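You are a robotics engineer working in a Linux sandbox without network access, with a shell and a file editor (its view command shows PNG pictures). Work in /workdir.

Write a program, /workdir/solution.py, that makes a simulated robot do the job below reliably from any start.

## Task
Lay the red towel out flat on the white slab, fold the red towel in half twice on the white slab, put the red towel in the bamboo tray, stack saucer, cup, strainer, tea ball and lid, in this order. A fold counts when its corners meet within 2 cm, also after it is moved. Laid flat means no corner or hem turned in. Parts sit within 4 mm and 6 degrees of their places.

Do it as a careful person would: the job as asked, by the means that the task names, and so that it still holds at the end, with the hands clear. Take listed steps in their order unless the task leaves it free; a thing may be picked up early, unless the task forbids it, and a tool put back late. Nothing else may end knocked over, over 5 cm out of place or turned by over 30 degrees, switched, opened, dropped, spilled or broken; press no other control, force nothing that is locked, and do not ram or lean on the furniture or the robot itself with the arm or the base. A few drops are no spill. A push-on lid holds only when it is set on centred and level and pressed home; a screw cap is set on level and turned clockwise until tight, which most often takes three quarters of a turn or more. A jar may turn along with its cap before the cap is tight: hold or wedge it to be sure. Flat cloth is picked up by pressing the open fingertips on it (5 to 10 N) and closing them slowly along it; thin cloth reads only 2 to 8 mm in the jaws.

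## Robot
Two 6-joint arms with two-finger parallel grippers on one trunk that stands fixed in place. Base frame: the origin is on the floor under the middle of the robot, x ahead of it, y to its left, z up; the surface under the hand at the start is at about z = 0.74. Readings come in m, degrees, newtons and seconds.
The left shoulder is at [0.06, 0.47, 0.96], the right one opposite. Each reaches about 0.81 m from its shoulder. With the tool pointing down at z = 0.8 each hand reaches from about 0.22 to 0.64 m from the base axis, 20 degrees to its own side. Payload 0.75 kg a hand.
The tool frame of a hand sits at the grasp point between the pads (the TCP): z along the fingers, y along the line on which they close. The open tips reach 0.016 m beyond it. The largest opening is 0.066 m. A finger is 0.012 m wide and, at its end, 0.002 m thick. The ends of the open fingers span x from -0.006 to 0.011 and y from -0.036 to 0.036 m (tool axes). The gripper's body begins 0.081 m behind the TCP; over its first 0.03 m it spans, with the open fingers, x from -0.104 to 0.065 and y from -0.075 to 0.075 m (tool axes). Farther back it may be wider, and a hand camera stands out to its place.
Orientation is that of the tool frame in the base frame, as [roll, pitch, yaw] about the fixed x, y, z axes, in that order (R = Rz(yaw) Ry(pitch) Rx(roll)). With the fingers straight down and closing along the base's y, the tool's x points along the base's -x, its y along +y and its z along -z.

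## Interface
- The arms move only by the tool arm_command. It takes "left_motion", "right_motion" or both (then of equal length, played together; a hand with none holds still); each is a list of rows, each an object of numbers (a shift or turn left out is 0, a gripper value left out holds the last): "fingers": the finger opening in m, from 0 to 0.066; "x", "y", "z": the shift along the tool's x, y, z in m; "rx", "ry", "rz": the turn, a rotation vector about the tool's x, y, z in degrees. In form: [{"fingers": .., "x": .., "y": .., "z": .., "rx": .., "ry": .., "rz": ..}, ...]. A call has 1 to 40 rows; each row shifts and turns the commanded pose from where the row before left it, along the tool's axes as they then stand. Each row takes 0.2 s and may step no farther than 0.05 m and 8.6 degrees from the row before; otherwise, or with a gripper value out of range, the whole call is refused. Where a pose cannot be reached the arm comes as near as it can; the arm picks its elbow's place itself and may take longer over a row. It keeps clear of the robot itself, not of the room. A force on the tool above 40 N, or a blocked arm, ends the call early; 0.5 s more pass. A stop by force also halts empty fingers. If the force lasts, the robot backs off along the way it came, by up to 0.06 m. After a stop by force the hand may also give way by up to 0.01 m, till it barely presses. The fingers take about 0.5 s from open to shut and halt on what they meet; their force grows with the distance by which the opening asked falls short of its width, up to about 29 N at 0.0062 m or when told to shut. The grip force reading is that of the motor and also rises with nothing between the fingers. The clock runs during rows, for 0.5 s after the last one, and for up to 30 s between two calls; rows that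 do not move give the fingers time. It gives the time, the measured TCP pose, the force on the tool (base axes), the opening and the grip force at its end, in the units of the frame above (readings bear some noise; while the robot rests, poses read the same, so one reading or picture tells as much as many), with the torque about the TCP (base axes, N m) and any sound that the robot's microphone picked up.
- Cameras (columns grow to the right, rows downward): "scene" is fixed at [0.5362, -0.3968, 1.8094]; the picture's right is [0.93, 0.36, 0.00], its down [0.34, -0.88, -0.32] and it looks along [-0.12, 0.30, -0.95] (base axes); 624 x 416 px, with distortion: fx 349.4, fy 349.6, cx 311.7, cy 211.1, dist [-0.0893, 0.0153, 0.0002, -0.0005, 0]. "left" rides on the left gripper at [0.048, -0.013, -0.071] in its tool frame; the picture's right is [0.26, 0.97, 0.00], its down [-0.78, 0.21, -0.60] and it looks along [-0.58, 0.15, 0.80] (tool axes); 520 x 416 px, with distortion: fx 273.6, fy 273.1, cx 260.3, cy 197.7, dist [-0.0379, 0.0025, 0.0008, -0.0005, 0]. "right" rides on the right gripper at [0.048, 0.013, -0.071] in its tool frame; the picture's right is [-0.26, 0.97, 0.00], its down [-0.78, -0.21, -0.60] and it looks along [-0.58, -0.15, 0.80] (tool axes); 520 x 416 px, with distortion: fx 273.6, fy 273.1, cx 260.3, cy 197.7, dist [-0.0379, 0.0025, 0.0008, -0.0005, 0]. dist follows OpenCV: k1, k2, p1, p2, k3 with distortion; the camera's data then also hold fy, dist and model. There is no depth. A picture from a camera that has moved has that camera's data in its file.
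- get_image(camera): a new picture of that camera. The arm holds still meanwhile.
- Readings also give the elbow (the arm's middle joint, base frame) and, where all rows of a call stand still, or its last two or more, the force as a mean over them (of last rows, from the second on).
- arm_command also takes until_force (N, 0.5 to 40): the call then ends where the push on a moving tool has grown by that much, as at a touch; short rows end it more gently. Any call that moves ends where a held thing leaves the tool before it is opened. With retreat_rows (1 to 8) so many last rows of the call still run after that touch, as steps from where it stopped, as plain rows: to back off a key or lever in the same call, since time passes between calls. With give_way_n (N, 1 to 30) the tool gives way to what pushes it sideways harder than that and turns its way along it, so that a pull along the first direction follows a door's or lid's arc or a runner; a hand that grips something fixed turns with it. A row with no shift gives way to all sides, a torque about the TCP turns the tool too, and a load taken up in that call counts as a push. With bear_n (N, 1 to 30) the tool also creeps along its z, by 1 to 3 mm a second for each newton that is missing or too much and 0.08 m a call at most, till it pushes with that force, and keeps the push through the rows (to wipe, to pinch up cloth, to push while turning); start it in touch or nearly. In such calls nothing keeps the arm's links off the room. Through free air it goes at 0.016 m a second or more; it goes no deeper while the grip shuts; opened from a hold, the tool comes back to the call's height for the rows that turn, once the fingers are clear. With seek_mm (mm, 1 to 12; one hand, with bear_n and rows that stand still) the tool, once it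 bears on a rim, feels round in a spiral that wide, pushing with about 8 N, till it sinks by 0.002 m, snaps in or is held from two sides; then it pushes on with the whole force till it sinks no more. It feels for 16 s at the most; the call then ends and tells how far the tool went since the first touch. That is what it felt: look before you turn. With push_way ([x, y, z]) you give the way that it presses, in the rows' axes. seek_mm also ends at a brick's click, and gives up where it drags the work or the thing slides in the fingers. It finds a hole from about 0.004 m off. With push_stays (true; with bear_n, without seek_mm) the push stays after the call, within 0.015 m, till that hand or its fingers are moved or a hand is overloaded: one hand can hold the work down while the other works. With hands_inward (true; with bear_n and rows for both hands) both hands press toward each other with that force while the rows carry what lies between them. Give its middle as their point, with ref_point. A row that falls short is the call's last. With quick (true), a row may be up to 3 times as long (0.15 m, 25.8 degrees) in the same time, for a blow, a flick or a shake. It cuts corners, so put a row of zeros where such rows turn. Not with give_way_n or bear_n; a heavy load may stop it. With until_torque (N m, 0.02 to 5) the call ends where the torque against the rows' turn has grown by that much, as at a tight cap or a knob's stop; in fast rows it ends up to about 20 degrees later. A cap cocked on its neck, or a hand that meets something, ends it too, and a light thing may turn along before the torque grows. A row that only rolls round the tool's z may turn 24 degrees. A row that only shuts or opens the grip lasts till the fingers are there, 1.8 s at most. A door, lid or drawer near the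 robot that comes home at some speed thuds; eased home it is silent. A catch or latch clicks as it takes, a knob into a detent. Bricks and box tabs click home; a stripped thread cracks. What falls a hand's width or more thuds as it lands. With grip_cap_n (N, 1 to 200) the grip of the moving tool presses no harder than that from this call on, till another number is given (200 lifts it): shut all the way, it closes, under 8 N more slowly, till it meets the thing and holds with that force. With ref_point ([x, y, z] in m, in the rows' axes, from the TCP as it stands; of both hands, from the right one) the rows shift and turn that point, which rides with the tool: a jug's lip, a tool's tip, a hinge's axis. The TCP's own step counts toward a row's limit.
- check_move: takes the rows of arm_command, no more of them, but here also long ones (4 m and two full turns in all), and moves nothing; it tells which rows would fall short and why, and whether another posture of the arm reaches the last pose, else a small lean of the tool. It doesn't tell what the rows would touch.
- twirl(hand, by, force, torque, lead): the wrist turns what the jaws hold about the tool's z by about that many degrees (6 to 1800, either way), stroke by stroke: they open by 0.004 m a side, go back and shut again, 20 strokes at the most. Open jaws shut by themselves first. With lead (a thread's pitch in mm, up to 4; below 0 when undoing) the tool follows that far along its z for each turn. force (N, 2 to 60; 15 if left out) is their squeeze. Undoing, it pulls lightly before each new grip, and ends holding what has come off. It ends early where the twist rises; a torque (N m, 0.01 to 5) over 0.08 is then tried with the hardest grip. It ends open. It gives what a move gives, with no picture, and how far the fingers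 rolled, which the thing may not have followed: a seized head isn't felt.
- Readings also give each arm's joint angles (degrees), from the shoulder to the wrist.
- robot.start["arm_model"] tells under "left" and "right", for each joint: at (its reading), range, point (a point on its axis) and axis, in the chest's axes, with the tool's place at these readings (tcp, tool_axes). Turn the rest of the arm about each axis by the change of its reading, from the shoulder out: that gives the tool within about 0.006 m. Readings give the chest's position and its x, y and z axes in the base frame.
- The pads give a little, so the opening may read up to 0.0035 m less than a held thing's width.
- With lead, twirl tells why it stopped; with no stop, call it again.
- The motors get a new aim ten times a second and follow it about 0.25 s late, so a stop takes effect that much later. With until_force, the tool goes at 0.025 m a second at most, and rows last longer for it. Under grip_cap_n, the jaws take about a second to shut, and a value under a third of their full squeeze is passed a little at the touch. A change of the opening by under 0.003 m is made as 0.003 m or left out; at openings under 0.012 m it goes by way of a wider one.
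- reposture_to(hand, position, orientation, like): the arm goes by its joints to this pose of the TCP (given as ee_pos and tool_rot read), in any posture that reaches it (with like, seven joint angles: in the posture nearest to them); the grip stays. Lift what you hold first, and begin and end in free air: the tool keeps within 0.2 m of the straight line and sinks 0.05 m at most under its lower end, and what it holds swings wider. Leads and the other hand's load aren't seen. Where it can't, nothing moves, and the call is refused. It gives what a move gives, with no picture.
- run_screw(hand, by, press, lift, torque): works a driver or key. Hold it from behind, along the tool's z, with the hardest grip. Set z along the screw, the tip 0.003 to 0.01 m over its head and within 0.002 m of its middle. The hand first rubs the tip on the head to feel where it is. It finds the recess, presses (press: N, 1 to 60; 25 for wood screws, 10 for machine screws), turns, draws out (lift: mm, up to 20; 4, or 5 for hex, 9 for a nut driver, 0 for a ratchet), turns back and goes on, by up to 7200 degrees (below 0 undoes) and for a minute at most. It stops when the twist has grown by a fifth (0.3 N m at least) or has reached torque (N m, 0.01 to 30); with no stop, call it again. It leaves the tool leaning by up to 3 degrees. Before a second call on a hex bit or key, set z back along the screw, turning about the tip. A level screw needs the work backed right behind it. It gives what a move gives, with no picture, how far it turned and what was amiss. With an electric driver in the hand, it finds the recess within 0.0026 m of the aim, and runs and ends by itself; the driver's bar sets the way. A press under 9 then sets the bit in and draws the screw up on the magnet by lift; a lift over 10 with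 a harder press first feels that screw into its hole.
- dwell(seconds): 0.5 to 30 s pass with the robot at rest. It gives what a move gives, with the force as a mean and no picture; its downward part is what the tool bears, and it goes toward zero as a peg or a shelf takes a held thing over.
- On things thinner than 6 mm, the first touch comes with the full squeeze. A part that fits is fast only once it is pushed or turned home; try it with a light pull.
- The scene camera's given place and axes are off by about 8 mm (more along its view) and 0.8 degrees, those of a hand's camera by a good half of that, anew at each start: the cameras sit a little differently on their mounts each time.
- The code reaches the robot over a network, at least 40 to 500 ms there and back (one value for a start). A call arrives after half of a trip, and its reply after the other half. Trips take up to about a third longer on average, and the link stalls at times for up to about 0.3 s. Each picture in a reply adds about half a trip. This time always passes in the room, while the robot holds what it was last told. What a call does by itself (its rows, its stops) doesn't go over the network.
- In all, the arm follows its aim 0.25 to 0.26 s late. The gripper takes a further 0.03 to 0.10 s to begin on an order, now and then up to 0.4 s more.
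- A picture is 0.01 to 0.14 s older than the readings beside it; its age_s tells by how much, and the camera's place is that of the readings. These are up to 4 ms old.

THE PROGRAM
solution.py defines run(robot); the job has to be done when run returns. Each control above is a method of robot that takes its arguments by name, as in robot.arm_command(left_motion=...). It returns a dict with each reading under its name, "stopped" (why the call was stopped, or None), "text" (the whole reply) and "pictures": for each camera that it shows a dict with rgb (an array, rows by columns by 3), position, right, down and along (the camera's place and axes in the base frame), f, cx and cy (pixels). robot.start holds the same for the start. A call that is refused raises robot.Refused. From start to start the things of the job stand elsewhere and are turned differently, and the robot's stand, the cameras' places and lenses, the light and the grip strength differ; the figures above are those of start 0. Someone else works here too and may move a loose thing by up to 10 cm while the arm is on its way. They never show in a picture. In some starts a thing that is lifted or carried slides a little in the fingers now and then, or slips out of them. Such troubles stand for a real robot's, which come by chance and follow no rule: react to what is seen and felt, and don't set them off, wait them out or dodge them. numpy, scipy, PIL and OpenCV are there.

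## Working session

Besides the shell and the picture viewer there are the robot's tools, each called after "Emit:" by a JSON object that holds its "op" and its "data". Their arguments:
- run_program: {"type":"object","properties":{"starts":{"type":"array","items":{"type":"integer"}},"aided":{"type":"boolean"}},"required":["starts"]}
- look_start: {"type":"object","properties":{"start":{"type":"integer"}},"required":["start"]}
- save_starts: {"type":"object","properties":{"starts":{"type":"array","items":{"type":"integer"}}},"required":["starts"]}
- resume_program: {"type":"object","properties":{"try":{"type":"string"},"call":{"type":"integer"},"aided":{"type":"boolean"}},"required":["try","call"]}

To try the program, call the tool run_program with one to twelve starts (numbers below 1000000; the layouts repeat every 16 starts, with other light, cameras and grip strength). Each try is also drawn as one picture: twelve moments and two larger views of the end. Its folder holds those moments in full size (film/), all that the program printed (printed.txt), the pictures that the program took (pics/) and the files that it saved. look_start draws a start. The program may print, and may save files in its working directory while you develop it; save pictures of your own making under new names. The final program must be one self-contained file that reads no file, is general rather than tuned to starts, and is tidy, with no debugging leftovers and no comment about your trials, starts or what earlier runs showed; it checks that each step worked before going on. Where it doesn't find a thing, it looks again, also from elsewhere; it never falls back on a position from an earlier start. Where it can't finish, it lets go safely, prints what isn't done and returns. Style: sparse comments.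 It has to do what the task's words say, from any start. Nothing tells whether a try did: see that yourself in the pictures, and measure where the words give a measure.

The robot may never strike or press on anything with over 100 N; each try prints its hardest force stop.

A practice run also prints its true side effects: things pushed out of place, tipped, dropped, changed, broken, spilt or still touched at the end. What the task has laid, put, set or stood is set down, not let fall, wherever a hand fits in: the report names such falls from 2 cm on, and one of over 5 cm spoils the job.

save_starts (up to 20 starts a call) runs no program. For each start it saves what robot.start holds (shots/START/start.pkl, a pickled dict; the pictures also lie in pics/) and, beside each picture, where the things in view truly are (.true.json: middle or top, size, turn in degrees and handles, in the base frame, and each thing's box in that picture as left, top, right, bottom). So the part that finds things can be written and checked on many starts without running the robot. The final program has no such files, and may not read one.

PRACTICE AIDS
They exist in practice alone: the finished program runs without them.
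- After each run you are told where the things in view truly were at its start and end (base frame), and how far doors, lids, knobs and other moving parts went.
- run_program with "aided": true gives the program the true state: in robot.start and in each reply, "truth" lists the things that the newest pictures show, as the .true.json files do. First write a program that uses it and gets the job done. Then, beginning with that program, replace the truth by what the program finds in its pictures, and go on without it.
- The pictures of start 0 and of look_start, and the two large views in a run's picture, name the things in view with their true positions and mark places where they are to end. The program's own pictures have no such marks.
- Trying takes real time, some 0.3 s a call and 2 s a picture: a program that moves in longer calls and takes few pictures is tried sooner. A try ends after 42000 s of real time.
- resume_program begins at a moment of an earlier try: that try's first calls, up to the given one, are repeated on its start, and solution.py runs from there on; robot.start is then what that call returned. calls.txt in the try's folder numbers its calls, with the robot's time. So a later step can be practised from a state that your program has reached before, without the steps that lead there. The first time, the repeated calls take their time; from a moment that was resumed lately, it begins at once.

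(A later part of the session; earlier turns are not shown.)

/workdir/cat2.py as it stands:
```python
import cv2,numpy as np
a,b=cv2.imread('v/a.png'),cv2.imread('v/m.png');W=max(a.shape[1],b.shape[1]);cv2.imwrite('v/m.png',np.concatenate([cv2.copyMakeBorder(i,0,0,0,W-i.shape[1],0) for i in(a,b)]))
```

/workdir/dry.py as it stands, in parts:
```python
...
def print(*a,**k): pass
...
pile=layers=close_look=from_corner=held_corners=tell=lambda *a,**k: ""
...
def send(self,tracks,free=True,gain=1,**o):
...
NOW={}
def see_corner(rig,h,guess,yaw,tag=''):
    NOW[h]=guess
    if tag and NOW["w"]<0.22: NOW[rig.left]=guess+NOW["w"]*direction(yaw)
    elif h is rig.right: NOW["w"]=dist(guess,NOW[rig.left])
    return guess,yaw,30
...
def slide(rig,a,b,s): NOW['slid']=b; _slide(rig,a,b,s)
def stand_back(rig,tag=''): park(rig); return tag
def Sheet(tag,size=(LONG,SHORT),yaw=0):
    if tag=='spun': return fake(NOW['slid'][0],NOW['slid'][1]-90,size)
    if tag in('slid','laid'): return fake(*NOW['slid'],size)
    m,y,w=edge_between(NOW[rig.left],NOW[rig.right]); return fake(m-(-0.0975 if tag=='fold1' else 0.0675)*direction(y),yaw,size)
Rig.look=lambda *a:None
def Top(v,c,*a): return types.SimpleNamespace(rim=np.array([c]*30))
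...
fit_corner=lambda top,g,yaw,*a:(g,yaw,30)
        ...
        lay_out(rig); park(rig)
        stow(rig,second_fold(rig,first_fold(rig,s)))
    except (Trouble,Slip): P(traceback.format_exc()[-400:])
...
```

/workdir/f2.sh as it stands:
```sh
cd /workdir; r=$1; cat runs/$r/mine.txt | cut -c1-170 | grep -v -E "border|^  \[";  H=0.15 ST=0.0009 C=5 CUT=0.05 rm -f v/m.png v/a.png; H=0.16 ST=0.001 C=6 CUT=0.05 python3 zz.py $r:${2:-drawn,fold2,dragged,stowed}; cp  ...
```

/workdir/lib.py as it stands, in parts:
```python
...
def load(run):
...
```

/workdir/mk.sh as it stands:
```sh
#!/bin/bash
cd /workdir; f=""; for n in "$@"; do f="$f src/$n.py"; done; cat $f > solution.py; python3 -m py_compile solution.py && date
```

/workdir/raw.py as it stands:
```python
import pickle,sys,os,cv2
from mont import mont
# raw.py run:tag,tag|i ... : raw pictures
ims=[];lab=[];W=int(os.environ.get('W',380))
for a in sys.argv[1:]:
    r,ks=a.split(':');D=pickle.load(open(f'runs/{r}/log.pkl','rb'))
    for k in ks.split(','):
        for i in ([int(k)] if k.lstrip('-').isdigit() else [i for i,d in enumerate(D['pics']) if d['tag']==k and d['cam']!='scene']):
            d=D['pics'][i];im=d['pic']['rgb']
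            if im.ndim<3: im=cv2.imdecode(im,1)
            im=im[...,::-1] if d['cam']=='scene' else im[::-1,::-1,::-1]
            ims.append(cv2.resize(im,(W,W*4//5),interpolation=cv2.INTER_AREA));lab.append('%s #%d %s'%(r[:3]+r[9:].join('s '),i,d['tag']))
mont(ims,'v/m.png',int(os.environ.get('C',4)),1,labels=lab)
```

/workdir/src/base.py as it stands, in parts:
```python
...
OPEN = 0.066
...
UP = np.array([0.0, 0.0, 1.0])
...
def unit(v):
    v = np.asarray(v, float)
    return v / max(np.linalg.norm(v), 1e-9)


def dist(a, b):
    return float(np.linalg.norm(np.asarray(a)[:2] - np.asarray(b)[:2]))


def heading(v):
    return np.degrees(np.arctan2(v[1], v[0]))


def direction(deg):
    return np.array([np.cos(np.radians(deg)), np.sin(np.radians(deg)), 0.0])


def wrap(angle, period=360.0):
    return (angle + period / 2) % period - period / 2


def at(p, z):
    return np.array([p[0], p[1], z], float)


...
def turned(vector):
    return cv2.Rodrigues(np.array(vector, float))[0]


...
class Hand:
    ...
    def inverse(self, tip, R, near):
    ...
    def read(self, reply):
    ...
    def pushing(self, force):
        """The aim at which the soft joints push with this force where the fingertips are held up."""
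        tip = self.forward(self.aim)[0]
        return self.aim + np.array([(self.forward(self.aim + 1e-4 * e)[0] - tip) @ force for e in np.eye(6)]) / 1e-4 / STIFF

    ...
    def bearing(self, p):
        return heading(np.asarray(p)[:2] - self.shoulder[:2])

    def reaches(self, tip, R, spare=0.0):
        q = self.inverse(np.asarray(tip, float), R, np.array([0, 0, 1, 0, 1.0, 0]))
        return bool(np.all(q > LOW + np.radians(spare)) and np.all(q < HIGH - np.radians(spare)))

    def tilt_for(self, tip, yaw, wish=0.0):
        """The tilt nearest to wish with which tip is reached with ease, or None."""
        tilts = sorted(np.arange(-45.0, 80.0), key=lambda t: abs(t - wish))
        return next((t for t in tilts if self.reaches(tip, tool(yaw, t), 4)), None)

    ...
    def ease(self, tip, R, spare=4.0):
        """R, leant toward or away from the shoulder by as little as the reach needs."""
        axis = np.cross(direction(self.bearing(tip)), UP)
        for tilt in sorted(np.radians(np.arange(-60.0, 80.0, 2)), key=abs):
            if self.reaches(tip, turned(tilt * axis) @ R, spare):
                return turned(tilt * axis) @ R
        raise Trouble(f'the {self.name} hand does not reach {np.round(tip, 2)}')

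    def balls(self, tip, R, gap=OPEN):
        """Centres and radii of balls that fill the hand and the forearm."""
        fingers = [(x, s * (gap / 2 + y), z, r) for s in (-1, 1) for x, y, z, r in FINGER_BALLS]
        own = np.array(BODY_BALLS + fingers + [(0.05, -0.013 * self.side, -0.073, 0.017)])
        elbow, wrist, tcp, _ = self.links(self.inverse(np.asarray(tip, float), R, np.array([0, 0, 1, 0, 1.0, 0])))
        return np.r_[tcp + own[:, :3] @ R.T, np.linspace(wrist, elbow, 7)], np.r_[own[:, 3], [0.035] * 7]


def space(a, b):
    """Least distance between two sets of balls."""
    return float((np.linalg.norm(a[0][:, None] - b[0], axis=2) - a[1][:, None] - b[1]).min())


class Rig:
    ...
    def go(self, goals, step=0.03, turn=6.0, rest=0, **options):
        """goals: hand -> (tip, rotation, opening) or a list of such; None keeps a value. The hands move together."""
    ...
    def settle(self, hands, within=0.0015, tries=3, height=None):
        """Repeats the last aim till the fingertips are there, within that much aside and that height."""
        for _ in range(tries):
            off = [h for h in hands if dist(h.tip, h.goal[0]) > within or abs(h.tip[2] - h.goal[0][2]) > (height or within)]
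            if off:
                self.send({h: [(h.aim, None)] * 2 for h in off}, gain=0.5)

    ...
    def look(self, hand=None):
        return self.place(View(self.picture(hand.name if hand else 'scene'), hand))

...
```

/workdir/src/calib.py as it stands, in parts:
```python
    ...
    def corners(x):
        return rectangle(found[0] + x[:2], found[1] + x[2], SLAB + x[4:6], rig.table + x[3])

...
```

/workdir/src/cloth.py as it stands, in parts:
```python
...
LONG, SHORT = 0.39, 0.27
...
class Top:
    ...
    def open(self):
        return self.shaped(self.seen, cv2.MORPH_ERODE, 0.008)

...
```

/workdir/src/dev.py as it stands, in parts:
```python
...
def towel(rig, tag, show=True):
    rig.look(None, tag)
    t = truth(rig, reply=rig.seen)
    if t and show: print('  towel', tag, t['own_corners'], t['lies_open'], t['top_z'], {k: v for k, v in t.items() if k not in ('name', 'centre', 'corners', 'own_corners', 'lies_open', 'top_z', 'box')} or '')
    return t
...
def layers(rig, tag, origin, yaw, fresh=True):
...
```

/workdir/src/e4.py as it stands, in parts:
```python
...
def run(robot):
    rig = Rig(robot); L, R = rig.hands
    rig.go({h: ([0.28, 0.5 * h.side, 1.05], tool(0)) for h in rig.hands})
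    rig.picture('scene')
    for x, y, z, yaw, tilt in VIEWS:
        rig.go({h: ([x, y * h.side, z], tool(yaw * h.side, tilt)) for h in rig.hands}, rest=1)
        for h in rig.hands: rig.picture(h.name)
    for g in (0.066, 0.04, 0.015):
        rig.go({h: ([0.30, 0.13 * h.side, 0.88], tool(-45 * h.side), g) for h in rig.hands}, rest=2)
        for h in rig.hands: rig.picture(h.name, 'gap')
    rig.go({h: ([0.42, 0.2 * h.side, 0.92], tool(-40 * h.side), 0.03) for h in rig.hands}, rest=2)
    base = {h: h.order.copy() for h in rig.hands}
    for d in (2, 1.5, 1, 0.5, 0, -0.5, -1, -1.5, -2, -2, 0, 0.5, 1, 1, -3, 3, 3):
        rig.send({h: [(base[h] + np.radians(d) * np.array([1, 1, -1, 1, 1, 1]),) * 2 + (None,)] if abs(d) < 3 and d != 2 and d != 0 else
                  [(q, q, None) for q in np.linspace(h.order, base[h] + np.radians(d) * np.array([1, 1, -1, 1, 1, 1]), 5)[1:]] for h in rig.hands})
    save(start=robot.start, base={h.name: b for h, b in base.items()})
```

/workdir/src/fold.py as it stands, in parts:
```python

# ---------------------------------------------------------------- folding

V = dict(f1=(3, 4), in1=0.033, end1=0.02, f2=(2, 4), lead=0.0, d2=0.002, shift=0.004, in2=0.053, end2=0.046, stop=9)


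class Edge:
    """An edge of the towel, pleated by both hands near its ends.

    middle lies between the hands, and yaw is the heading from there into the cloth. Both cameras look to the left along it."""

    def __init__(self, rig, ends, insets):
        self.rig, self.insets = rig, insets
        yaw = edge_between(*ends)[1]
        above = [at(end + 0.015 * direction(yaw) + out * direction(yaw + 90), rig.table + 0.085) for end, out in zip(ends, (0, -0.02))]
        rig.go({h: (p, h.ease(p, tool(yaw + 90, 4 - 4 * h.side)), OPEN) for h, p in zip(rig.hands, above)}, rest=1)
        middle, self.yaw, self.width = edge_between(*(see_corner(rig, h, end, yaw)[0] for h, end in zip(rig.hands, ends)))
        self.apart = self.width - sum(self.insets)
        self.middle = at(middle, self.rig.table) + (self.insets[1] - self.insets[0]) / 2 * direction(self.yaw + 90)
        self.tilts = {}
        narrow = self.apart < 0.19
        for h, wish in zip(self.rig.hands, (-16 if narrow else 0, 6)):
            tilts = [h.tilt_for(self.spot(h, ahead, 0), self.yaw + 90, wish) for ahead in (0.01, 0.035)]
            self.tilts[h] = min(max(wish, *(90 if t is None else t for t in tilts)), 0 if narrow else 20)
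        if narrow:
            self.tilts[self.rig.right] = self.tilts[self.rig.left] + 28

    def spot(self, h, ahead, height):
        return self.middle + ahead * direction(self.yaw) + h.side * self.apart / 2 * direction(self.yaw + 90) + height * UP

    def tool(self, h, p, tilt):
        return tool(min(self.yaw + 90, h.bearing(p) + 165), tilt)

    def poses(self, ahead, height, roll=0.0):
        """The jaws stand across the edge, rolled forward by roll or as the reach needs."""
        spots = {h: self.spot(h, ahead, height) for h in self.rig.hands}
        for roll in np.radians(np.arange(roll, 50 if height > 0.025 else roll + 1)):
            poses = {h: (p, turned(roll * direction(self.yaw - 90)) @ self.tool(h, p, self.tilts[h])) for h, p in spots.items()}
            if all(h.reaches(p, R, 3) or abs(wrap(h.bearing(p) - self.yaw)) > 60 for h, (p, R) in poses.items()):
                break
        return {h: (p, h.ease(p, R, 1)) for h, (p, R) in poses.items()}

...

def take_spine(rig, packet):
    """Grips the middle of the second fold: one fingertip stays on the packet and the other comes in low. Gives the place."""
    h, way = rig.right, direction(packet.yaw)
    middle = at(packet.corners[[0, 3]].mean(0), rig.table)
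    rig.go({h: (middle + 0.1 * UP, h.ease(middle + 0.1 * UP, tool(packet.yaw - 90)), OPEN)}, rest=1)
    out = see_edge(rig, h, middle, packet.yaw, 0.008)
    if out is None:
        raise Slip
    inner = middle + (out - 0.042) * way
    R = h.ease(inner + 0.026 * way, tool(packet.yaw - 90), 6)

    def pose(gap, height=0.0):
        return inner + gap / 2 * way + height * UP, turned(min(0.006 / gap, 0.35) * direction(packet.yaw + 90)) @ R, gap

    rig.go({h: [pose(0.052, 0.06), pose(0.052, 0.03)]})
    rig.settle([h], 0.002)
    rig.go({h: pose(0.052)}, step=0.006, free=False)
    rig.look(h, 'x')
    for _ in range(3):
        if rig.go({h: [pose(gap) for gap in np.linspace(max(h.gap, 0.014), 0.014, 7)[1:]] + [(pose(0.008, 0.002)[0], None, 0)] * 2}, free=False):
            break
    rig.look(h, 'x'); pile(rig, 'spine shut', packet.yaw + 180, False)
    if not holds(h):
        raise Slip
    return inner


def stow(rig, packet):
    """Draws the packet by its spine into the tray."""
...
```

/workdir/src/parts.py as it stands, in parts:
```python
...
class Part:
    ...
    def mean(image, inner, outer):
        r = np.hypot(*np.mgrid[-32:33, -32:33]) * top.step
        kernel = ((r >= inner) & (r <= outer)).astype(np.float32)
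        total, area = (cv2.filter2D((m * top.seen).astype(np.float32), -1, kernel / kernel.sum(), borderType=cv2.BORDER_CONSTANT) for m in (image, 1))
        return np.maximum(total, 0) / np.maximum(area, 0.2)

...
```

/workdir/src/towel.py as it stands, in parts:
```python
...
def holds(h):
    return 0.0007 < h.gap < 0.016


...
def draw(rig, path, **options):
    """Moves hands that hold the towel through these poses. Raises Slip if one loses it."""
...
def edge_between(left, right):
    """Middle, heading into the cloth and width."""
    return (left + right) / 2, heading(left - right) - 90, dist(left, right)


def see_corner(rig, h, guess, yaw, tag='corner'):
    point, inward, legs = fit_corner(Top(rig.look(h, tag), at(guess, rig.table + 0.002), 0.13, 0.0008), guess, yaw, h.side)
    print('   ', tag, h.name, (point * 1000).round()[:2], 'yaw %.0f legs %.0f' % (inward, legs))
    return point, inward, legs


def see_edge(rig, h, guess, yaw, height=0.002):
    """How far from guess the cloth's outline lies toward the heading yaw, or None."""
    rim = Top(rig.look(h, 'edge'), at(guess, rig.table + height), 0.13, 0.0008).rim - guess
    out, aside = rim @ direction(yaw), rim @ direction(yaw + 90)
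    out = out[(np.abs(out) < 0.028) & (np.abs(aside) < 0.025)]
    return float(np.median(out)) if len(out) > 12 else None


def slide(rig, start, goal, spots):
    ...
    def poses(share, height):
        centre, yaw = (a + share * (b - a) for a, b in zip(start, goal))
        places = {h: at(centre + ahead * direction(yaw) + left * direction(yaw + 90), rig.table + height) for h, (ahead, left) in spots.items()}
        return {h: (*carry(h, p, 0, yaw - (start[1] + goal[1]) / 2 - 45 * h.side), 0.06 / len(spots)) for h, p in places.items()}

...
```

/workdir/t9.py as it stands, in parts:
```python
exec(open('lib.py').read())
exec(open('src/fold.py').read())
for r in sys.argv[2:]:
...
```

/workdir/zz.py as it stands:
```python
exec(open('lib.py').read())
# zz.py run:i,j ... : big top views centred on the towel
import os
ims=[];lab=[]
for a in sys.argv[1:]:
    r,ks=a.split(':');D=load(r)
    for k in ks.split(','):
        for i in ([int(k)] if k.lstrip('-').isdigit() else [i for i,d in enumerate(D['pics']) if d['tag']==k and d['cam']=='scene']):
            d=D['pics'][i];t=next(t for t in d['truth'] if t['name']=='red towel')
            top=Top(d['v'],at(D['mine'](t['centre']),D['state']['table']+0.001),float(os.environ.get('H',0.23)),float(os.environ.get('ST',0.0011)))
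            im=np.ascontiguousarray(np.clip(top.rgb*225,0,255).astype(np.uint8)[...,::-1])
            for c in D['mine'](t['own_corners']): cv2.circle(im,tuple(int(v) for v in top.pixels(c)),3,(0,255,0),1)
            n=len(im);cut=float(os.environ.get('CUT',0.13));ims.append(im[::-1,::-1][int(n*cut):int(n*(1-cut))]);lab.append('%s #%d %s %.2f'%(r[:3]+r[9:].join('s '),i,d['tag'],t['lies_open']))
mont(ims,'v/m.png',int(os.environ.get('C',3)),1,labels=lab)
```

View /workdir/v/m.png

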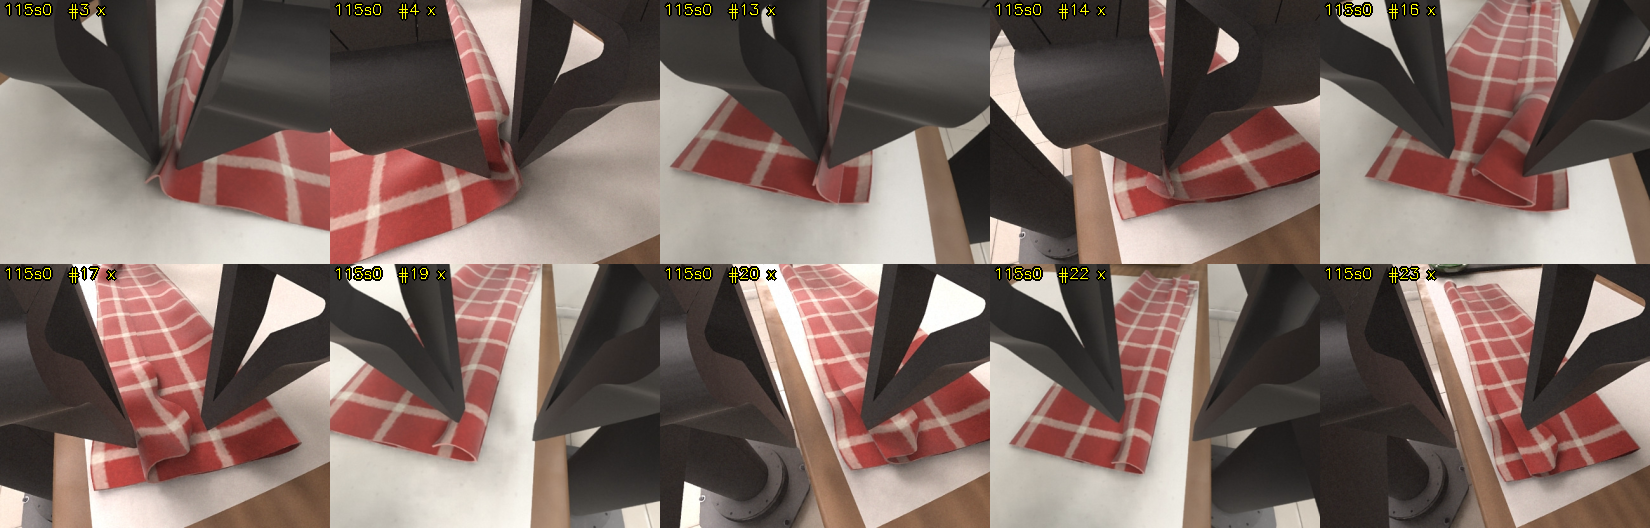

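```bash
cd /workdir; python3 - <<'E'
s=open('src/fold.py').read()
tail=s[s.index('def take_spine'):]
head='''

# ---------------------------------------------------------------- folding

V = dict(f1=(3, 4), in1=0.033, end1=0.02, f2=(3, 3), d2=0.002, shift=-0.002, in2=0.05, end2=0.046, roll=40, taut=0.005, stop=9)


class Edge:
    """An edge of the towel, pleated by both hands near its ends.

    middle lies between the hands, and yaw is the heading from there into the cloth: away from the robot for sense 1, toward it for -1."""

    def __init__(self, rig, ends, sense, insets, tilts):
        self.rig, self.sense, self.insets = rig, sense, insets
        self.yaw = heading(ends[0] - ends[1]) - 90 * sense
        above = [at(end + 0.015 * direction(self.yaw) + out * self.left, rig.table + 0.085) for end, out in zip(ends, (0, -0.02))]
        rig.go({h: (p, h.ease(p, self.tool(h, p, 4 - 4 * h.side)), OPEN) for h, p in zip(rig.hands, above)}, rest=1)
        middle, yaw, self.width = edge_between(*(see_corner(rig, h, end, self.yaw, h.side * sense)[0] for h, end in zip(rig.hands, ends)))
        self.yaw, self.apart = yaw + 90 - 90 * sense, self.width - sum(insets)
        self.middle = at(middle, rig.table) + (insets[1] - insets[0]) / 2 * self.left
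        self.tilts = {}
        for h, wish in zip(rig.hands, tilts):
            needed = [h.tilt_for(self.spot(h, ahead, 0), heading(self.left), wish) or wish for ahead in (0.01, 0.035)]
            self.tilts[h] = np.clip(max(needed, key=lambda tilt: abs(tilt - wish)), wish - 14, wish + 14)

    @property
    def left(self):
        return direction(self.yaw + 90 * self.sense)

    def spot(self, h, ahead, height):
        return self.middle + ahead * direction(self.yaw) + h.side * self.apart / 2 * self.left + height * UP

    def tool(self, h, p, tilt):
        return tool(min(heading(self.left), h.bearing(p) + 165), tilt)

    def poses(self, ahead, height, roll=0.0):
        """The jaws stand across the edge, pointing forward by roll or as the reach needs."""
        spots = {h: self.spot(h, ahead, height) for h in self.rig.hands}
        for roll in np.radians(np.arange(roll, 50 if height > 0.025 else roll + 1)):
            poses = {h: (p, turned(roll * direction(self.yaw - 90)) @ self.tool(h, p, self.tilts[h])) for h, p in spots.items()}
            if all(h.reaches(p, R, 3) or abs(wrap(h.bearing(p) - self.yaw)) > 60 for h, (p, R) in poses.items()):
                break
        return {h: (p, h.ease(p, R, 1)) for h, (p, R) in poses.items()}

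    def take(self, depth, thickness, forces):
        """The inner fingertips hold the cloth down while the outer ones push its edge in along the table."""
        def poses(gap, height=0.0):
            return self.poses(depth - gap / 2, height, np.degrees(thickness / gap))

        rig, gaps = self.rig, np.linspace(depth + 0.01, 0.013, 7)
        rig.go({h: [(*poses(gaps[0], height)[h], gaps[0]) for height in (0.05, 0.016)] for h in rig.hands})
        rig.settle(rig.hands, 0.002)
        rig.go(poses(gaps[0], 0.001), step=0.005, free=False)
        for _ in range(4):
            tracks = {h: [] for h in rig.hands}
            for gap in gaps:
                for (h, pose), force in zip(poses(gap).items(), forces):
                    h.aim = h.inverse(*pose, h.aim + h.offset) - h.offset
                    tracks[h].append((h.pushing(-force * UP), gap))
            if rig.send(tracks, free=False):
                break
            gaps = gaps[min(np.abs(gaps - h.gap).argmin() for h in tracks):]
        for h in rig.hands: print('   pleat', h.name, self.tilts[h], h.gap, ((h.tip - poses(0.013)[h][0]) @ np.array([direction(self.yaw), self.left, UP]).T * 1000).round(1), h.force); rig.look(h, 'x')
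        for _ in range(3):
            if rig.go({h: [(*pose, 0)] * 2 for h, pose in poses(0.01).items()}, free=False):
                break
        layers(rig, 'taken', self.middle, self.yaw)
        left, right = (h.side * (h.tip - self.middle) @ self.left - self.apart / 2 for h in rig.hands)
        if self.sense < 0: left = right = 0
        self.insets, self.apart = (self.insets[0] - left, self.insets[1] - right), self.apart + left + right
        self.middle = self.middle + (left - right) / 2 * self.left
        return all(holds(h) for h in rig.hands)

    def lead(self, path, step):
        """Along a path of (way ahead of middle, height, roll)."""
        draw(self.rig, [self.poses(*point) for point in path], step=step, rest=1)

    def swing(self, middle, yaw, height, step):
        """Takes the hands to this middle and heading."""
        start, first, path = at((self.rig.left.goal[0] + self.rig.right.goal[0]) / 2, middle[2]), self.yaw, []
        for share in np.linspace(0, 1, 9)[1:]:
            self.middle, self.yaw = start + share * (middle - start), first + min(1.3 * share, 1) * (yaw - first)
            path.append(self.poses(0, height))
        draw(self.rig, path, step=step, rest=2, free=False)

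    def land(self, corner, yaw):
        """Drags the hanging end to about this left corner, and lays the cloth away from there. True if it lies square."""
        rig, tail = self.rig, corner + self.width / 2 * direction(yaw - 90)
        self.swing(tail - 0.055 * direction(yaw), yaw, 0.4, 0.02)
        self.middle = tail
        layers(rig, 'hang', tail, yaw)
        self.lead([(-0.05, 0.37), (0, 0.355), (0.07, 0.343), (0.115, 0.31), (0.15, 0.262), (0.175, 0.19)], 0.016)
        point, self.yaw, legs = fit_corner(Top(rig.look(None, 'land'), corner + 0.002 * UP, 0.22, 0.001), corner, yaw, 1, 0.18)
        layers(rig, 'land', tail, yaw, False)
        print('   landed', point - corner, self.yaw, legs)
        self.middle = point - self.width / 2 * self.left
        return legs > 25 and abs(self.yaw - yaw) < 11

    def bring_back(self, shift):
        """Moves the edge back over the end that has landed, shifted to the right, each hand looking at its corner."""
        rig = self.rig
        ends = [self.middle + h.side * self.width / 2 * self.left for h in rig.hands]
        for leg in [(0.155, 0.14), (0.11, 0.095), (0.07, 0.06)], [(0.045, 0.035)], [(V['end1'], 0.016)]:
            middle, self.yaw, _ = edge_between(*ends)
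            self.middle = middle + ((self.insets[1] - self.insets[0]) / 2 - shift) * self.left
            self.lead(leg, 0.014)
            seen = [see_corner(rig, h, end, self.yaw, h.side, 'over') for h, end in zip(rig.hands, ends)]
            ends = [point if legs > 15 and dist(point, end) < 0.025 else end for end, (point, _, legs) in zip(ends, seen)]
            layers(rig, 'over %.0f' % self.yaw, self.middle, self.yaw, False)

    def bring_over(self, legs):
        """Moves the edge over to the opposite one, looking after each leg where that lies. True if it showed."""
        rig, seen = self.rig, False
        corner = self.middle - (self.apart / 2 + self.insets[1]) * self.left
        for leg in legs:
            self.lead(leg, 0.012)
            point, _, clear = see_corner(rig, rig.right, corner, heading(self.left), 1, 'over')
            if clear > 15:
                corner, out = point, see_edge(rig, rig.left, point + (self.width - 0.05) * self.left, self.yaw)
                self.yaw += np.degrees((out or 0) / (self.width - 0.05))
                self.middle = at(corner, rig.table) + (self.insets[1] + self.apart / 2) * self.left
                seen |= out is not None
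            layers(rig, 'over %.0f %s' % (self.yaw, seen), self.middle, self.yaw, False)
        return seen

    def move_jaws(self, start, path, rest=0, roll=0):
        """Along a path of (way ahead of start, height, gap)."""
        self.rig.go({h: [(*self.poses(start + ahead, height, roll)[h], gap) for ahead, height, gap in path] for h in self.rig.hands}, step=0.008, rest=rest)
        layers(self.rig, 'jaws', self.middle, self.yaw); [self.rig.look(h, 'x') for h in self.rig.hands]


def draw_aside(rig, sheet):
    """Draws the flat towel to where both hands reach its left edge."""
    shift = np.minimum([0.28, 0.11, 0] - at(sheet.corners[1], 0), 0)
    if np.linalg.norm(shift) < 0.01:
        return sheet
    centre = sheet.corners.mean(0)
    slide(rig, (centre, sheet.yaw), (centre + shift, sheet.yaw), {rig.right: 0.15 * unit(shift - [0, 0.03, 0])[:2]})
    return Sheet(stand_back(rig, 'slid'))


def first_fold(rig, sheet):
    """Hangs the towel up by a short edge, lays its other end down, and brings the held edge back onto that."""
    edge = Edge(rig, draw_aside(rig, sheet).corners[:2], 1, (0.022, 0.022), (0, 6))
    if abs(edge.width - SHORT) > 0.03 or not edge.take(V['in1'], 0.001, V['f1']):
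        raise Slip
    edge.lead([(0.036, 0.025), (0.05, 0.09), (0.065, 0.2), (0.075, 0.4)], 0.02)
    corner = at([max(rig.slab[0] - 0.19, 0.29), min(0.07, rig.border - 0.1)], rig.table)
    for _ in range(3):
        if edge.land(corner, 14.0):
            break
        edge.lead([(0.12, 0.3), (0.05, 0.4)], 0.025)
    else:
        raise Slip
    edge.bring_back(V['shift'])
    edge.move_jaws(V['end1'], [(0, 0.01, None)])
    edge.move_jaws(V['end1'], [(-0.005, 0.01, 0.012), (-0.015, 0.01, 0.032)], 2)
    edge.move_jaws(V['end1'], [(-0.028, 0.018, 0.04), (-0.028, 0.06, 0.04)])
    sheet = Sheet(stand_back(rig, 'fold1'), (SHORT, LONG / 2), edge.yaw)
    layers(rig, 'RESULT fold1', edge.middle, edge.yaw, False)
    if abs(sheet.share - 1.03) > 0.1 or np.abs(sheet.lack).max() > 0.025 or V['stop'] == 1:
        raise Slip
    return sheet


def second_fold(rig, sheet):
    """Turns the first fold to the left, and brings the far side over onto the near one."""
    goal = at([0.41, min(-0.02, rig.border - 0.2)], rig.table)
    slide(rig, (at(sheet.corners.mean(0), rig.table), sheet.yaw), (goal, 90.0), {h: (0.06 * h.side, 0.09 * h.side) for h in rig.hands})
    sheet = Sheet(stand_back(rig, 'spun'), (LONG / 2, SHORT))
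    layers(rig, 'spun', goal, sheet.yaw + 180, False)
    edge = Edge(rig, sheet.corners[[0, 3]], -1, (0.018, 0.026), (-20, 8))
    if abs(edge.width - LONG / 2) > 0.025 or not edge.take(V['in2'], V['d2'], V['f2']):
        raise Slip
    roll = -V['roll']
    edge.apart += V['taut']; edge.middle = edge.middle + V['taut'] / 2 * edge.left
    edge.lead([(V['in2'] - 0.01, 0.02, -5), (0, 0.035, -15)], 0.012)
    edge.middle = edge.middle + (SHORT - V['in2']) * direction(edge.yaw)
    layers(rig, 'drawn', edge.middle, edge.yaw)
    if not edge.bring_over([[(-0.195, 0.064, -20), (-0.15, 0.087, -30)], [(-0.1, 0.08, roll)], [(-0.066, 0.053, roll)], [(-0.052, 0.029, roll)]]):
        raise Slip
    up, back = np.sin(np.radians(-roll)) / 2, np.cos(np.radians(roll)) / 2
    edge.move_jaws(-V['end2'], [(-0.003, 0.02, None), (0, 0.014, None)], 0, roll)
    edge.move_jaws(-V['end2'], [(-back * gap, 0.014 + up * gap, gap) for gap in (0.012, 0.034)], 4, roll)
    edge.move_jaws(-V['end2'], [(0.06, 0.014 + up * 0.034, 0.034), (0.065, 0.07, 0.034)], 0, roll)
    sheet = Sheet(stand_back(rig, 'fold2'), (LONG / 2, SHORT / 2), edge.yaw - 180)
    pile(rig, 'RESULT fold2', edge.yaw, False)
    if abs(sheet.share - 1) > 0.2 or np.abs(sheet.lack).max() > 0.035 or V['stop'] == 2:
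        raise Slip
    return sheet


'''
open('src/fold.py','w').write(head+tail)
s=open('src/towel.py').read()
s=s.replace("0.06 / len(spots)) for h","0.03) for h")
s=s.replace("def see_corner(rig, h, guess, yaw, tag='corner'):","def see_corner(rig, h, guess, yaw, side, tag='corner'):").replace("guess, yaw, h.side)","guess, yaw, side)")
open('src/towel.py','w').write(s)
s=open('dry.py').read()
s=s.replace("def see_corner(rig,h,guess,yaw,tag=''):","def see_corner(rig,h,guess,yaw,side,tag=''):").replace("else 0.0675)","else -0.0675)").replace("stow(rig,second_fold(rig,first_fold(rig,s)))","second_fold(rig,first_fold(rig,s))")
open('dry.py','w').write(s)
E
python3 dry.py | tail -40; echo "dict(stop=2)" > variant.txt; ./mk.sh base cam calib cloth dev towel flat tray fold e49
```

```text
== 0.448 -0.02 0.24
  stand_back:36/park:519                     apart 62 joint -59.3 stand 15 low 102 tilt 42
  first_fold:1305/take:1220                  apart 69 joint 0.2 stand 29 low 50 tilt 11
  land:1249/swing:1244                       apart 67 joint 0.0 stand 302 low 410 tilt 47
  second_fold:1340/bring_over:1276           apart 46 joint -76.0 stand 61 low 44 tilt 44
  second_fold:1343/move_jaws:1288            apart 50 joint -81.5 stand 55 low 29 tilt 44
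  second_fold:1344/move_jaws:1288            apart 50 joint -79.9 stand 59 low 33 tilt 44
  second_fold:1345/move_jaws:1288            apart 50 joint -82.2 stand -8 low 40 tilt 44
== 0.448 0.03 0.145
  first_fold:1307                            apart 59 joint 2.7 stand 21 low 64 tilt 51
  stand_back:36/park:519                     apart 62 joint -64.7 stand 15 low 101 tilt 43
  second_fold:1340/bring_over:1276           apart 44 joint -91.9 stand 61 low 42 tilt 52
  second_fold:1343/move_jaws:1288            apart 47 joint -87.4 stand 55 low 27 tilt 45
  second_fold:1344/move_jaws:1288            apart 47 joint -85.9 stand 59 low 31 tilt 45
  second_fold:1345/move_jaws:1288            apart 47 joint -87.1 stand -8 low 38 tilt 45
== 0.448 0.08 0.2
  stand_back:36/park:519                     apart 62 joint -59.3 stand 15 low 102 tilt 42
  first_fold:1305/take:1220                  apart 69 joint 0.2 stand 29 low 50 tilt 11
  land:1249/swing:1244                       apart 67 joint 0.0 stand 302 low 410 tilt 47
  second_fold:1340/bring_over:1276           apart 46 joint -76.0 stand 61 low 44 tilt 44
  second_fold:1343/move_jaws:1288            apart 50 joint -81.5 stand 55 low 29 tilt 44
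  second_fold:1344/move_jaws:1288            apart 50 joint -79.9 stand 59 low 33 tilt 44
  second_fold:1345/move_jaws:1288            apart 50 joint -82.2 stand -8 low 40 tilt 44
== 0.498 -0.07 0.23
  stand_back:36/park:519                     apart 62 joint -110.3 stand 15 low 95 tilt 49
  first_fold:1307                            apart 42 joint 3.9 stand 42 low 72 tilt 50
  second_fold:1340/bring_over:1276           apart 47 joint -125.7 stand 61 low 37 tilt 55
  second_fold:1343/move_jaws:1288            apart 53 joint -108.8 stand 55 low 22 tilt 48
  second_fold:1344/move_jaws:1288            apart 53 joint -108.2 stand 59 low 25 tilt 48
  second_fold:1345/move_jaws:1288            apart 53 joint -106.9 stand -8 low 33 tilt 48
== 0.498 0.03 0.24
  stand_back:36/park:519                     apart 62 joint -59.3 stand 15 low 102 tilt 42
  first_fold:1307                            apart 44 joint 1.1 stand 37 low 73 tilt 50
  second_fold:1340/bring_over:1276           apart 46 joint -76.0 stand 61 low 44 tilt 44
  second_fold:1343/move_jaws:1288            apart 50 joint -81.5 stand 55 low 29 tilt 44
  second_fold:1344/move_jaws:1288            apart 50 joint -79.9 stand 59 low 33 tilt 44
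  second_fold:1345/move_jaws:1288            apart 50 joint -82.2 stand -8 low 40 tilt 44
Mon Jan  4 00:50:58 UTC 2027
```

```bash
cd /workdir; python3 - <<'E'
s=open('src/fold.py').read()
s=s.replace("""        above = [at(end + 0.015 * direction(self.yaw) + out * self.left, rig.table + 0.085) for end, out in zip(ends, (0, -0.02))]
        rig.go({h: (p, h.ease(p, self.tool(h, p, 4 - 4 * h.side)), OPEN) for h, p in zip(rig.hands, above)}, rest=1)
""","""        above = {}
        for h, end in zip(rig.hands, ends):
            inward = min(sense, h.side) < 0
            p = at(end + 0.015 * direction(self.yaw) + 0.02 * inward * h.side * self.left, rig.table + 0.085)
            above[h] = p, h.ease(p, self.tool(h, p, 8 * inward)), OPEN
        rig.go(above, rest=1)
""")
s=s.replace("return tool(min(heading(self.left), h.bearing(p) + 165), tilt)","return tool(min(wrap(self.yaw + 90 * max(self.sense, h.side)), h.bearing(p) + 165), tilt)")
s=s.replace("needed = [h.tilt_for(self.spot(h, ahead, 0), heading(self.left), wish) or wish for ahead in (0.01, 0.035)]","needed = [h.tilt_for(self.spot(h, ahead, 0), self.yaw + 90 * max(sense, h.side), wish) for ahead in (0.01, 0.035)]")
s=s.replace("np.clip(max(needed, key=lambda tilt: abs(tilt - wish)), wish - 14, wish + 14)","min(max(wish, *(90 if tilt is None else tilt for tilt in needed)), wish + 16)")
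s=s.replace("(0.018, 0.026), (-20, 8))","(0.018, 0.026), (27, 12))")
s=s.replace("(0.06, 0.014 + up * 0.034, 0.034), (0.065, 0.07, 0.034)], 0, roll)","(0.05, 0.014 + up * 0.034, 0.034), (0.045, 0.08, 0.034)], 0, roll)")
s=s.replace("(0, 0.035, -15)], 0.012)\n    edge.middle = edge.middle + (SHORT - V['in2'])","(-0.01, 0.035, -20)], 0.012)\n    edge.middle = edge.middle + (SHORT - V['in2'] - 0.01)")
open('src/fold.py','w').write(s)
E
python3 dry.py | tail -40; grep -n "def park" -A12 src/calib.py;  ./mk.sh base cam calib cloth dev towel flat tray fold e49
```

```text
== 0.448 -0.02 0.24
  first_fold:1309/take:1224                  apart 89 joint 0.2 stand 13 low 35 tilt 21
  land:1253/swing:1248                       apart 101 joint 0.0 stand 301 low 409 tilt 47
  second_fold:1337/take:1215                 apart 12 joint 6.7 stand 211 low 57 tilt 27
  second_fold:1337/take:1217                 apart 12 joint 5.2 stand 205 low 42 tilt 27
  second_fold:1337/take:1229                 apart 12 joint 1.8 stand 193 low 42 tilt 29
  second_fold:1344/bring_over:1280           apart 5 joint 0.1 stand 71 low 41 tilt 53
== 0.448 0.03 0.145
  first_fold:1309/take:1224                  apart 97 joint 0.4 stand 11 low 33 tilt 23
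  first_fold:1311                            apart 65 joint 1.6 stand 17 low 59 tilt 51
  second_fold:1337/take:1215                 apart 12 joint 7.6 stand 215 low 57 tilt 27
  second_fold:1337/take:1217                 apart 12 joint 6.1 stand 210 low 42 tilt 27
  second_fold:1337/take:1229                 apart 12 joint 2.9 stand 198 low 42 tilt 29
  second_fold:1344/bring_over:1280           apart 5 joint 0.3 stand 71 low 41 tilt 53
== 0.448 0.08 0.2
  first_fold:1309/take:1224                  apart 89 joint 0.2 stand 13 low 35 tilt 21
  land:1253/swing:1248                       apart 101 joint 0.0 stand 301 low 409 tilt 47
  second_fold:1337/take:1215                 apart 12 joint 6.7 stand 211 low 57 tilt 27
  second_fold:1337/take:1217                 apart 12 joint 5.2 stand 205 low 42 tilt 27
  second_fold:1337/take:1229                 apart 12 joint 1.8 stand 193 low 42 tilt 29
  second_fold:1344/bring_over:1280           apart 5 joint 0.1 stand 71 low 41 tilt 53
== 0.498 -0.07 0.23
  first_fold:1311                            apart 54 joint 3.5 stand 23 low 59 tilt 50
  second_fold:1344/bring_over:1280           apart 13 joint 1.2 stand 71 low 38 tilt 55
== 0.498 0.03 0.24
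  first_fold:1311                            apart 56 joint 4.2 stand 22 low 59 tilt 50
  second_fold:1337/take:1215                 apart 12 joint 6.7 stand 211 low 57 tilt 27
  second_fold:1337/take:1217                 apart 12 joint 5.2 stand 205 low 42 tilt 27
  second_fold:1337/take:1229                 apart 12 joint 1.8 stand 193 low 42 tilt 29
  second_fold:1344/bring_over:1280           apart 5 joint 0.1 stand 71 low 41 tilt 53
107:def park(rig, hands=None):
108-    goals = {h: ([0.27, 0.5 * h.side, 1.03], tool(0), OPEN) for h in hands or rig.hands}
109-    if any(np.linalg.norm(h.tip - goal[0]) > 0.03 for h, goal in goals.items()):
110-        rig.go(goals)
111-
112-
113-def survey(rig):
114-    park(rig)
115-    scene, shots = rig.look(), []
116-    for x, y, z, yaw, tilt in SURVEY:
117-        rig.go({h: ([x, y * h.side, z], tool(yaw * h.side, tilt)) for h in rig.hands}, rest=1)
118-        shots += [(rig.look(h), h.q) for h in rig.hands]
119-    calibrate(rig, scene, shots)
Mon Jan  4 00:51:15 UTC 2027
```

```bash
cd /workdir; cat > k1.py <<'E'
import pickle,types
exec(open('src/base.py').read())
start=pickle.load(open('shots/0/start.pkl','rb'));rig=Rig(types.SimpleNamespace(start=start))
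for y0 in(-0.02,0.02):
 for tl,tr in((27,12),(20,20)):
  print('y',y0,tl,tr)
  for x,z,r in((.5,0,0),(.555,.035,20),(.53,.064,20),(.485,.087,30),(.435,.08,40),(.40,.053,40),(.38,.014,40),(.33,.025,40)):
    o=[];B=[]
    for h,t in zip(rig.hands,(tl,tr)):
        p=np.array([x,y0+.077*h.side,.745+z]);R=turned(-np.radians(r)*direction(90))@tool(-90*h.side,t)
        o.append(np.degrees(h.inverse(p,R,np.array([0,0,1,0,1.,0])))[1:].round().astype(int).tolist());B.append(h.balls(p,R,0.003))
    print('  ',x,z,r,o,round(space(*B)*1000))
E
python3 k1.py
```

```text
y -0.02 27 12
   0.5 0 0 [[55, 64, -29, 49, 71], [55, 61, 11, 58, -59]] 15
   0.555 0.035 20 [[51, 68, -20, 32, 73], [49, 66, -4, 41, -52]] 15
   0.53 0.064 20 [[44, 75, -19, 31, 70], [43, 73, -5, 41, -49]] 15
   0.485 0.087 30 [[33, 93, -4, 14, 57], [32, 92, -26, 29, -28]] 15
   0.435 0.08 40 [[29, 107, 107, 10, -55], [28, 106, -67, 25, 18]] 15
   0.4 0.053 40 [[31, 113, 125, 15, -76], [29, 111, -79, 26, 34]] 15
   0.38 0.014 40 [[36, 114, 136, 21, -90], [34, 113, -91, 27, 50]] 15
   0.33 0.025 40 [[32, 120, 128, 25, -88], [30, 119, -88, 30, 53]] 15
y -0.02 20 20
   0.5 0 0 [[57, 57, -19, 55, 62], [52, 68, 21, 51, -68]] 16
   0.555 0.035 20 [[52, 63, -6, 38, 59], [47, 72, 10, 33, -65]] 16
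   0.53 0.064 20 [[45, 70, -5, 37, 56], [41, 79, 8, 33, -62]] 16
   0.485 0.087 30 [[35, 89, 16, 23, 36], [30, 97, -13, 18, -41]] 16
   0.435 0.08 40 [[30, 103, 74, 18, -24], [26, 111, -88, 15, 36]] 16
   0.4 0.053 40 [[32, 108, 90, 20, -44], [28, 117, -106, 18, 58]] 16
   0.38 0.014 40 [[36, 110, 105, 22, -62], [33, 119, -120, 23, 76]] 16
   0.33 0.025 40 [[32, 116, 101, 26, -64], [29, 124, -114, 26, 76]] 16
y 0.02 27 12
   0.5 0 0 [[51, 73, -32, 46, 78], [61, 48, 10, 64, -54]] 15
   0.555 0.035 20 [[46, 76, -26, 29, 82], [55, 55, -5, 47, -48]] 15
   0.53 0.064 20 [[40, 83, -25, 28, 79], [48, 63, -6, 46, -46]] 15
   0.485 0.087 30 [[29, 100, -17, 11, 73], [37, 83, -25, 34, -26]] 15
   0.435 0.08 40 [[26, 115, 135, 10, -80], [33, 98, -60, 29, 12]] 15
   0.4 0.053 40 [[27, 120, 143, 17, -92], [34, 103, -70, 29, 26]] 15
   0.38 0.014 40 [[33, 122, 149, 24, -101], [38, 105, -80, 29, 39]] 15
   0.33 0.025 40 [[29, 128, 140, 27, -98], [34, 110, -78, 32, 44]] 15
y 0.02 20 20
   0.5 0 0 [[52, 68, -21, 51, 68], [57, 57, 19, 55, -62]] 16
   0.555 0.035 20 [[47, 72, -10, 33, 65], [52, 63, 6, 38, -59]] 16
   0.53 0.064 20 [[41, 79, -8, 33, 62], [45, 70, 5, 37, -56]] 16
   0.485 0.087 30 [[30, 97, 13, 18, 41], [35, 89, -16, 22, -36]] 16
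   0.435 0.08 40 [[26, 111, 88, 15, -36], [30, 103, -74, 18, 24]] 16
   0.4 0.053 40 [[28, 117, 106, 18, -58], [32, 108, -91, 20, 45]] 16
   0.38 0.014 40 [[33, 119, 120, 23, -76], [36, 110, -105, 22, 63]] 16
   0.33 0.025 40 [[29, 124, 114, 26, -76], [32, 116, -101, 26, 64]] 16
```

```bash
cd /workdir; python3 - <<'E'
s=open('src/fold.py').read()
s=s.replace("(0.018, 0.026), (27, 12))","(0.017, 0.023), (24, 12))").replace("goal = at([0.41, min(-0.02, rig.border - 0.2)]","goal = at([0.41, min(-0.01, rig.border - 0.19)]")
s=s.replace("    edge.lead([(V['in2'] - 0.01, 0.02, -5)","    edge.tilts = {h: 18 - 80 * h.side * edge.middle[1] for h in rig.hands}\n    edge.lead([(V['in2'] - 0.01, 0.02, -5)")
open('src/fold.py','w').write(s)
E
python3 dry.py | grep -E "==|second"; ./mk.sh base cam calib cloth dev towel flat tray fold e49
```

```text
== 0.448 -0.02 0.24
  second_fold:1342                           apart 12 joint 8.3 stand 217 low 55 tilt 27
  second_fold:1345/bring_over:1280           apart 12 joint 0.8 stand 71 low 47 tilt 43
  second_fold:1348/move_jaws:1292            apart 12 joint 6.2 stand 65 low 32 tilt 43
  second_fold:1349/move_jaws:1292            apart 12 joint 5.5 stand 70 low 36 tilt 43
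  second_fold:1350/move_jaws:1292            apart 12 joint 6.1 stand 15 low 43 tilt 43
== 0.448 0.03 0.145
  second_fold:1337/take:1215                 apart 10 joint 7.0 stand 212 low 62 tilt 24
  second_fold:1337/take:1217                 apart 10 joint 5.5 stand 207 low 47 tilt 24
  second_fold:1337/take:1229                 apart 10 joint 2.2 stand 194 low 47 tilt 26
  second_fold:1342                           apart 10 joint 8.7 stand 219 low 55 tilt 27
  second_fold:1345/bring_over:1280           apart 12 joint 0.8 stand 71 low 47 tilt 44
  second_fold:1348/move_jaws:1292            apart 12 joint 6.0 stand 65 low 32 tilt 44
  second_fold:1349/move_jaws:1292            apart 12 joint 5.3 stand 70 low 36 tilt 44
  second_fold:1350/move_jaws:1292            apart 12 joint 6.0 stand 15 low 43 tilt 44
== 0.448 0.08 0.2
  second_fold:1342                           apart 12 joint 8.3 stand 217 low 55 tilt 27
  second_fold:1345/bring_over:1280           apart 12 joint 0.8 stand 71 low 47 tilt 43
  second_fold:1348/move_jaws:1292            apart 12 joint 6.2 stand 65 low 32 tilt 43
  second_fold:1349/move_jaws:1292            apart 12 joint 5.5 stand 70 low 36 tilt 43
  second_fold:1350/move_jaws:1292            apart 12 joint 6.1 stand 15 low 43 tilt 43
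== 0.498 -0.07 0.23
  second_fold:1342                           apart 12 joint 7.3 stand 213 low 53 tilt 28
  second_fold:1345/bring_over:1280           apart 12 joint 0.7 stand 71 low 46 tilt 44
  second_fold:1348/move_jaws:1292            apart 12 joint 5.5 stand 65 low 31 tilt 44
  second_fold:1349/move_jaws:1292            apart 12 joint 4.8 stand 70 low 35 tilt 44
  second_fold:1350/move_jaws:1292            apart 12 joint 5.5 stand 15 low 42 tilt 44
== 0.498 0.03 0.24
  second_fold:1342                           apart 12 joint 8.3 stand 217 low 55 tilt 27
  second_fold:1345/bring_over:1280           apart 12 joint 0.8 stand 71 low 47 tilt 43
  second_fold:1348/move_jaws:1292            apart 12 joint 6.2 stand 65 low 32 tilt 43
  second_fold:1349/move_jaws:1292            apart 12 joint 5.5 stand 70 low 36 tilt 43
  second_fold:1350/move_jaws:1292            apart 12 joint 6.1 stand 15 low 43 tilt 43
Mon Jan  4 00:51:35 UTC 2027
```

Emit:
{"op": "resume_program", "data": {"try": "116_start0", "call": 148, "aided": true}}

```text
start 0: the program ran to its end; ended at 288 s after 31 calls; force stops 0; side effects: towel tray was pushed out of place; tea towel is still touched; picture: runs/117_start0/film.png
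truly, at the start (base frame, m): red towel middle [0.526, 0.111, 0.76], its own corners [[0.582, 0.207, 0.742], [0.473, 0.121, 0.741], [0.503, -0.007, 0.741], [0.597, 0.148, 0.744]], 25% lying open; white slab top [0.448, -0.02, 0.74], turned -90.0 degrees; towel tray top [0.464, -0.36, 0.746], turned -104.0 degrees; green saucer middle [0.318, 0.258, 0.757], turned -25.0 degrees; green tea cup middle [0.421, 0.372, 0.783], turned -90.0 degrees; tea strainer middle [0.634, 0.316, 0.761], turned 72.0 degrees; pressed tea ball middle [0.535, 0.277, 0.762], turned -91.0 degrees; green cup lid middle [0.309, 0.372, 0.766], turned 86.0 degrees; tea board middle [0.423, 0.325, 0.747], turned -90.0 degrees
truly, at the end (base frame, m): red towel middle [0.411, -0.011, 0.751], its own corners [[0.349, -0.106, 0.748], [0.334, -0.098, 0.744], [0.4, -0.106, 0.771], [0.389, -0.088, 0.783]], 27% lying open; white slab top [0.448, -0.02, 0.74], turned -90.0 degrees; towel tray top [0.425, -0.448, 0.746], turned -90.0 degrees; green saucer middle [0.318, 0.258, 0.757], turned -25.0 degrees; green tea cup middle [0.421, 0.372, 0.783], turned -90.0 degrees; tea strainer middle [0.634, 0.316, 0.761], turned 72.0 degrees; pressed tea ball middle [0.535, 0.277, 0.762], turned -91.0 degrees; green cup lid middle [0.309, 0.372, 0.766], turned 86.0 degrees; tea board middle [0.423, 0.325, 0.747], turned -90.0 degrees; bamboo tray middle [0.425, -0.448, 0.751], turned -90.0 degrees
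RESULT slip ['line 1483, in second_fold']
```

```bash
cd /workdir; W=280 bash f2.sh 117_start0 spun,drawn,fold2 x,over,edge
```

```text
VARIANT dict(stop=2)
   sheet 1.036 yaw 8 [ 97.  97. 129. 111.] [17.  2.  9. -8.] [ 5.  7. 10. 11.]
   sheet 1.043 yaw 0 [112. 103. 104. 137.] [-0. 15.  0.  4.] [ 5.  3. 10. 11.]
spun t=262 pairs 16 20 cross 265 269 all 278 [[118, 91, 9], [131, 84, 4], [-138, 99, 1], [-147, 88, 15]]
    corner left [558.  85.] yaw 179 legs 53
    corner right [ 562. -107.] yaw 183 legs 43
   pleat left 26.0 0.0118 [-5.8  0.7  3.3] [-5.2  2.7  9.3]
   pleat right 23.0 0.013 [-5.3 -0.3  3.3] [-7.  -4.5 11.1]
taken t=276 pairs 16 24 cross 219 229 all 233 [[258, 91, 7], [272, 83, 4], [43, 93, 1], [40, 77, 18]] hands [41, -76, 4] [43, 75, 4] 0.0036 0.0025
!! hands 9 mm apart 275.9
drawn t=279 pairs 18 24 cross 216 234 all 234 [[2, 97, 9], [17, 88, 4], [-216, 94, 28], [-210, 76, 43]] hands [-214, -78, 27] [-215, 75, 28] 0.0034 0.0024
!! hands 9 mm apart 278.8
    over right [ 352. -112.] yaw 91 legs 0
over 181 False t=282 pairs 17 24 cross 170 185 all 185 [[-2, 96, 8], [13, 88, 4], [-151, 97, 90], [-142, 78, 103]]
!! hands 6 mm apart 281.6
    over right [ 352. -112.] yaw 91 legs 0
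over 181 False t=284 pairs 17 24 cross 126 139 all 139 [[-2, 96, 8], [13, 88, 4], [-102, 95, 82], [-91, 77, 94]]
!! hands 7 mm apart 283.7
    over right [ 365. -102.] yaw 87 legs 15
over 181 False t=286 pairs 17 24 cross 83 96 all 96 [[-2, 96, 8], [13, 88, 4], [-69, 97, 54], [-58, 79, 66]]
!! hands 9 mm apart 285.6
    over right [341. -97.] yaw 83 legs 17
over 181 False t=287 pairs 17 24 cross 56 72 all 72 [[-13, 111, 8], [2, 103, 4], [-64, 112, 31], [-53, 94, 43]]
RESULT slip ['line 1483, in second_fold']
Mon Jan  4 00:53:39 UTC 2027
```

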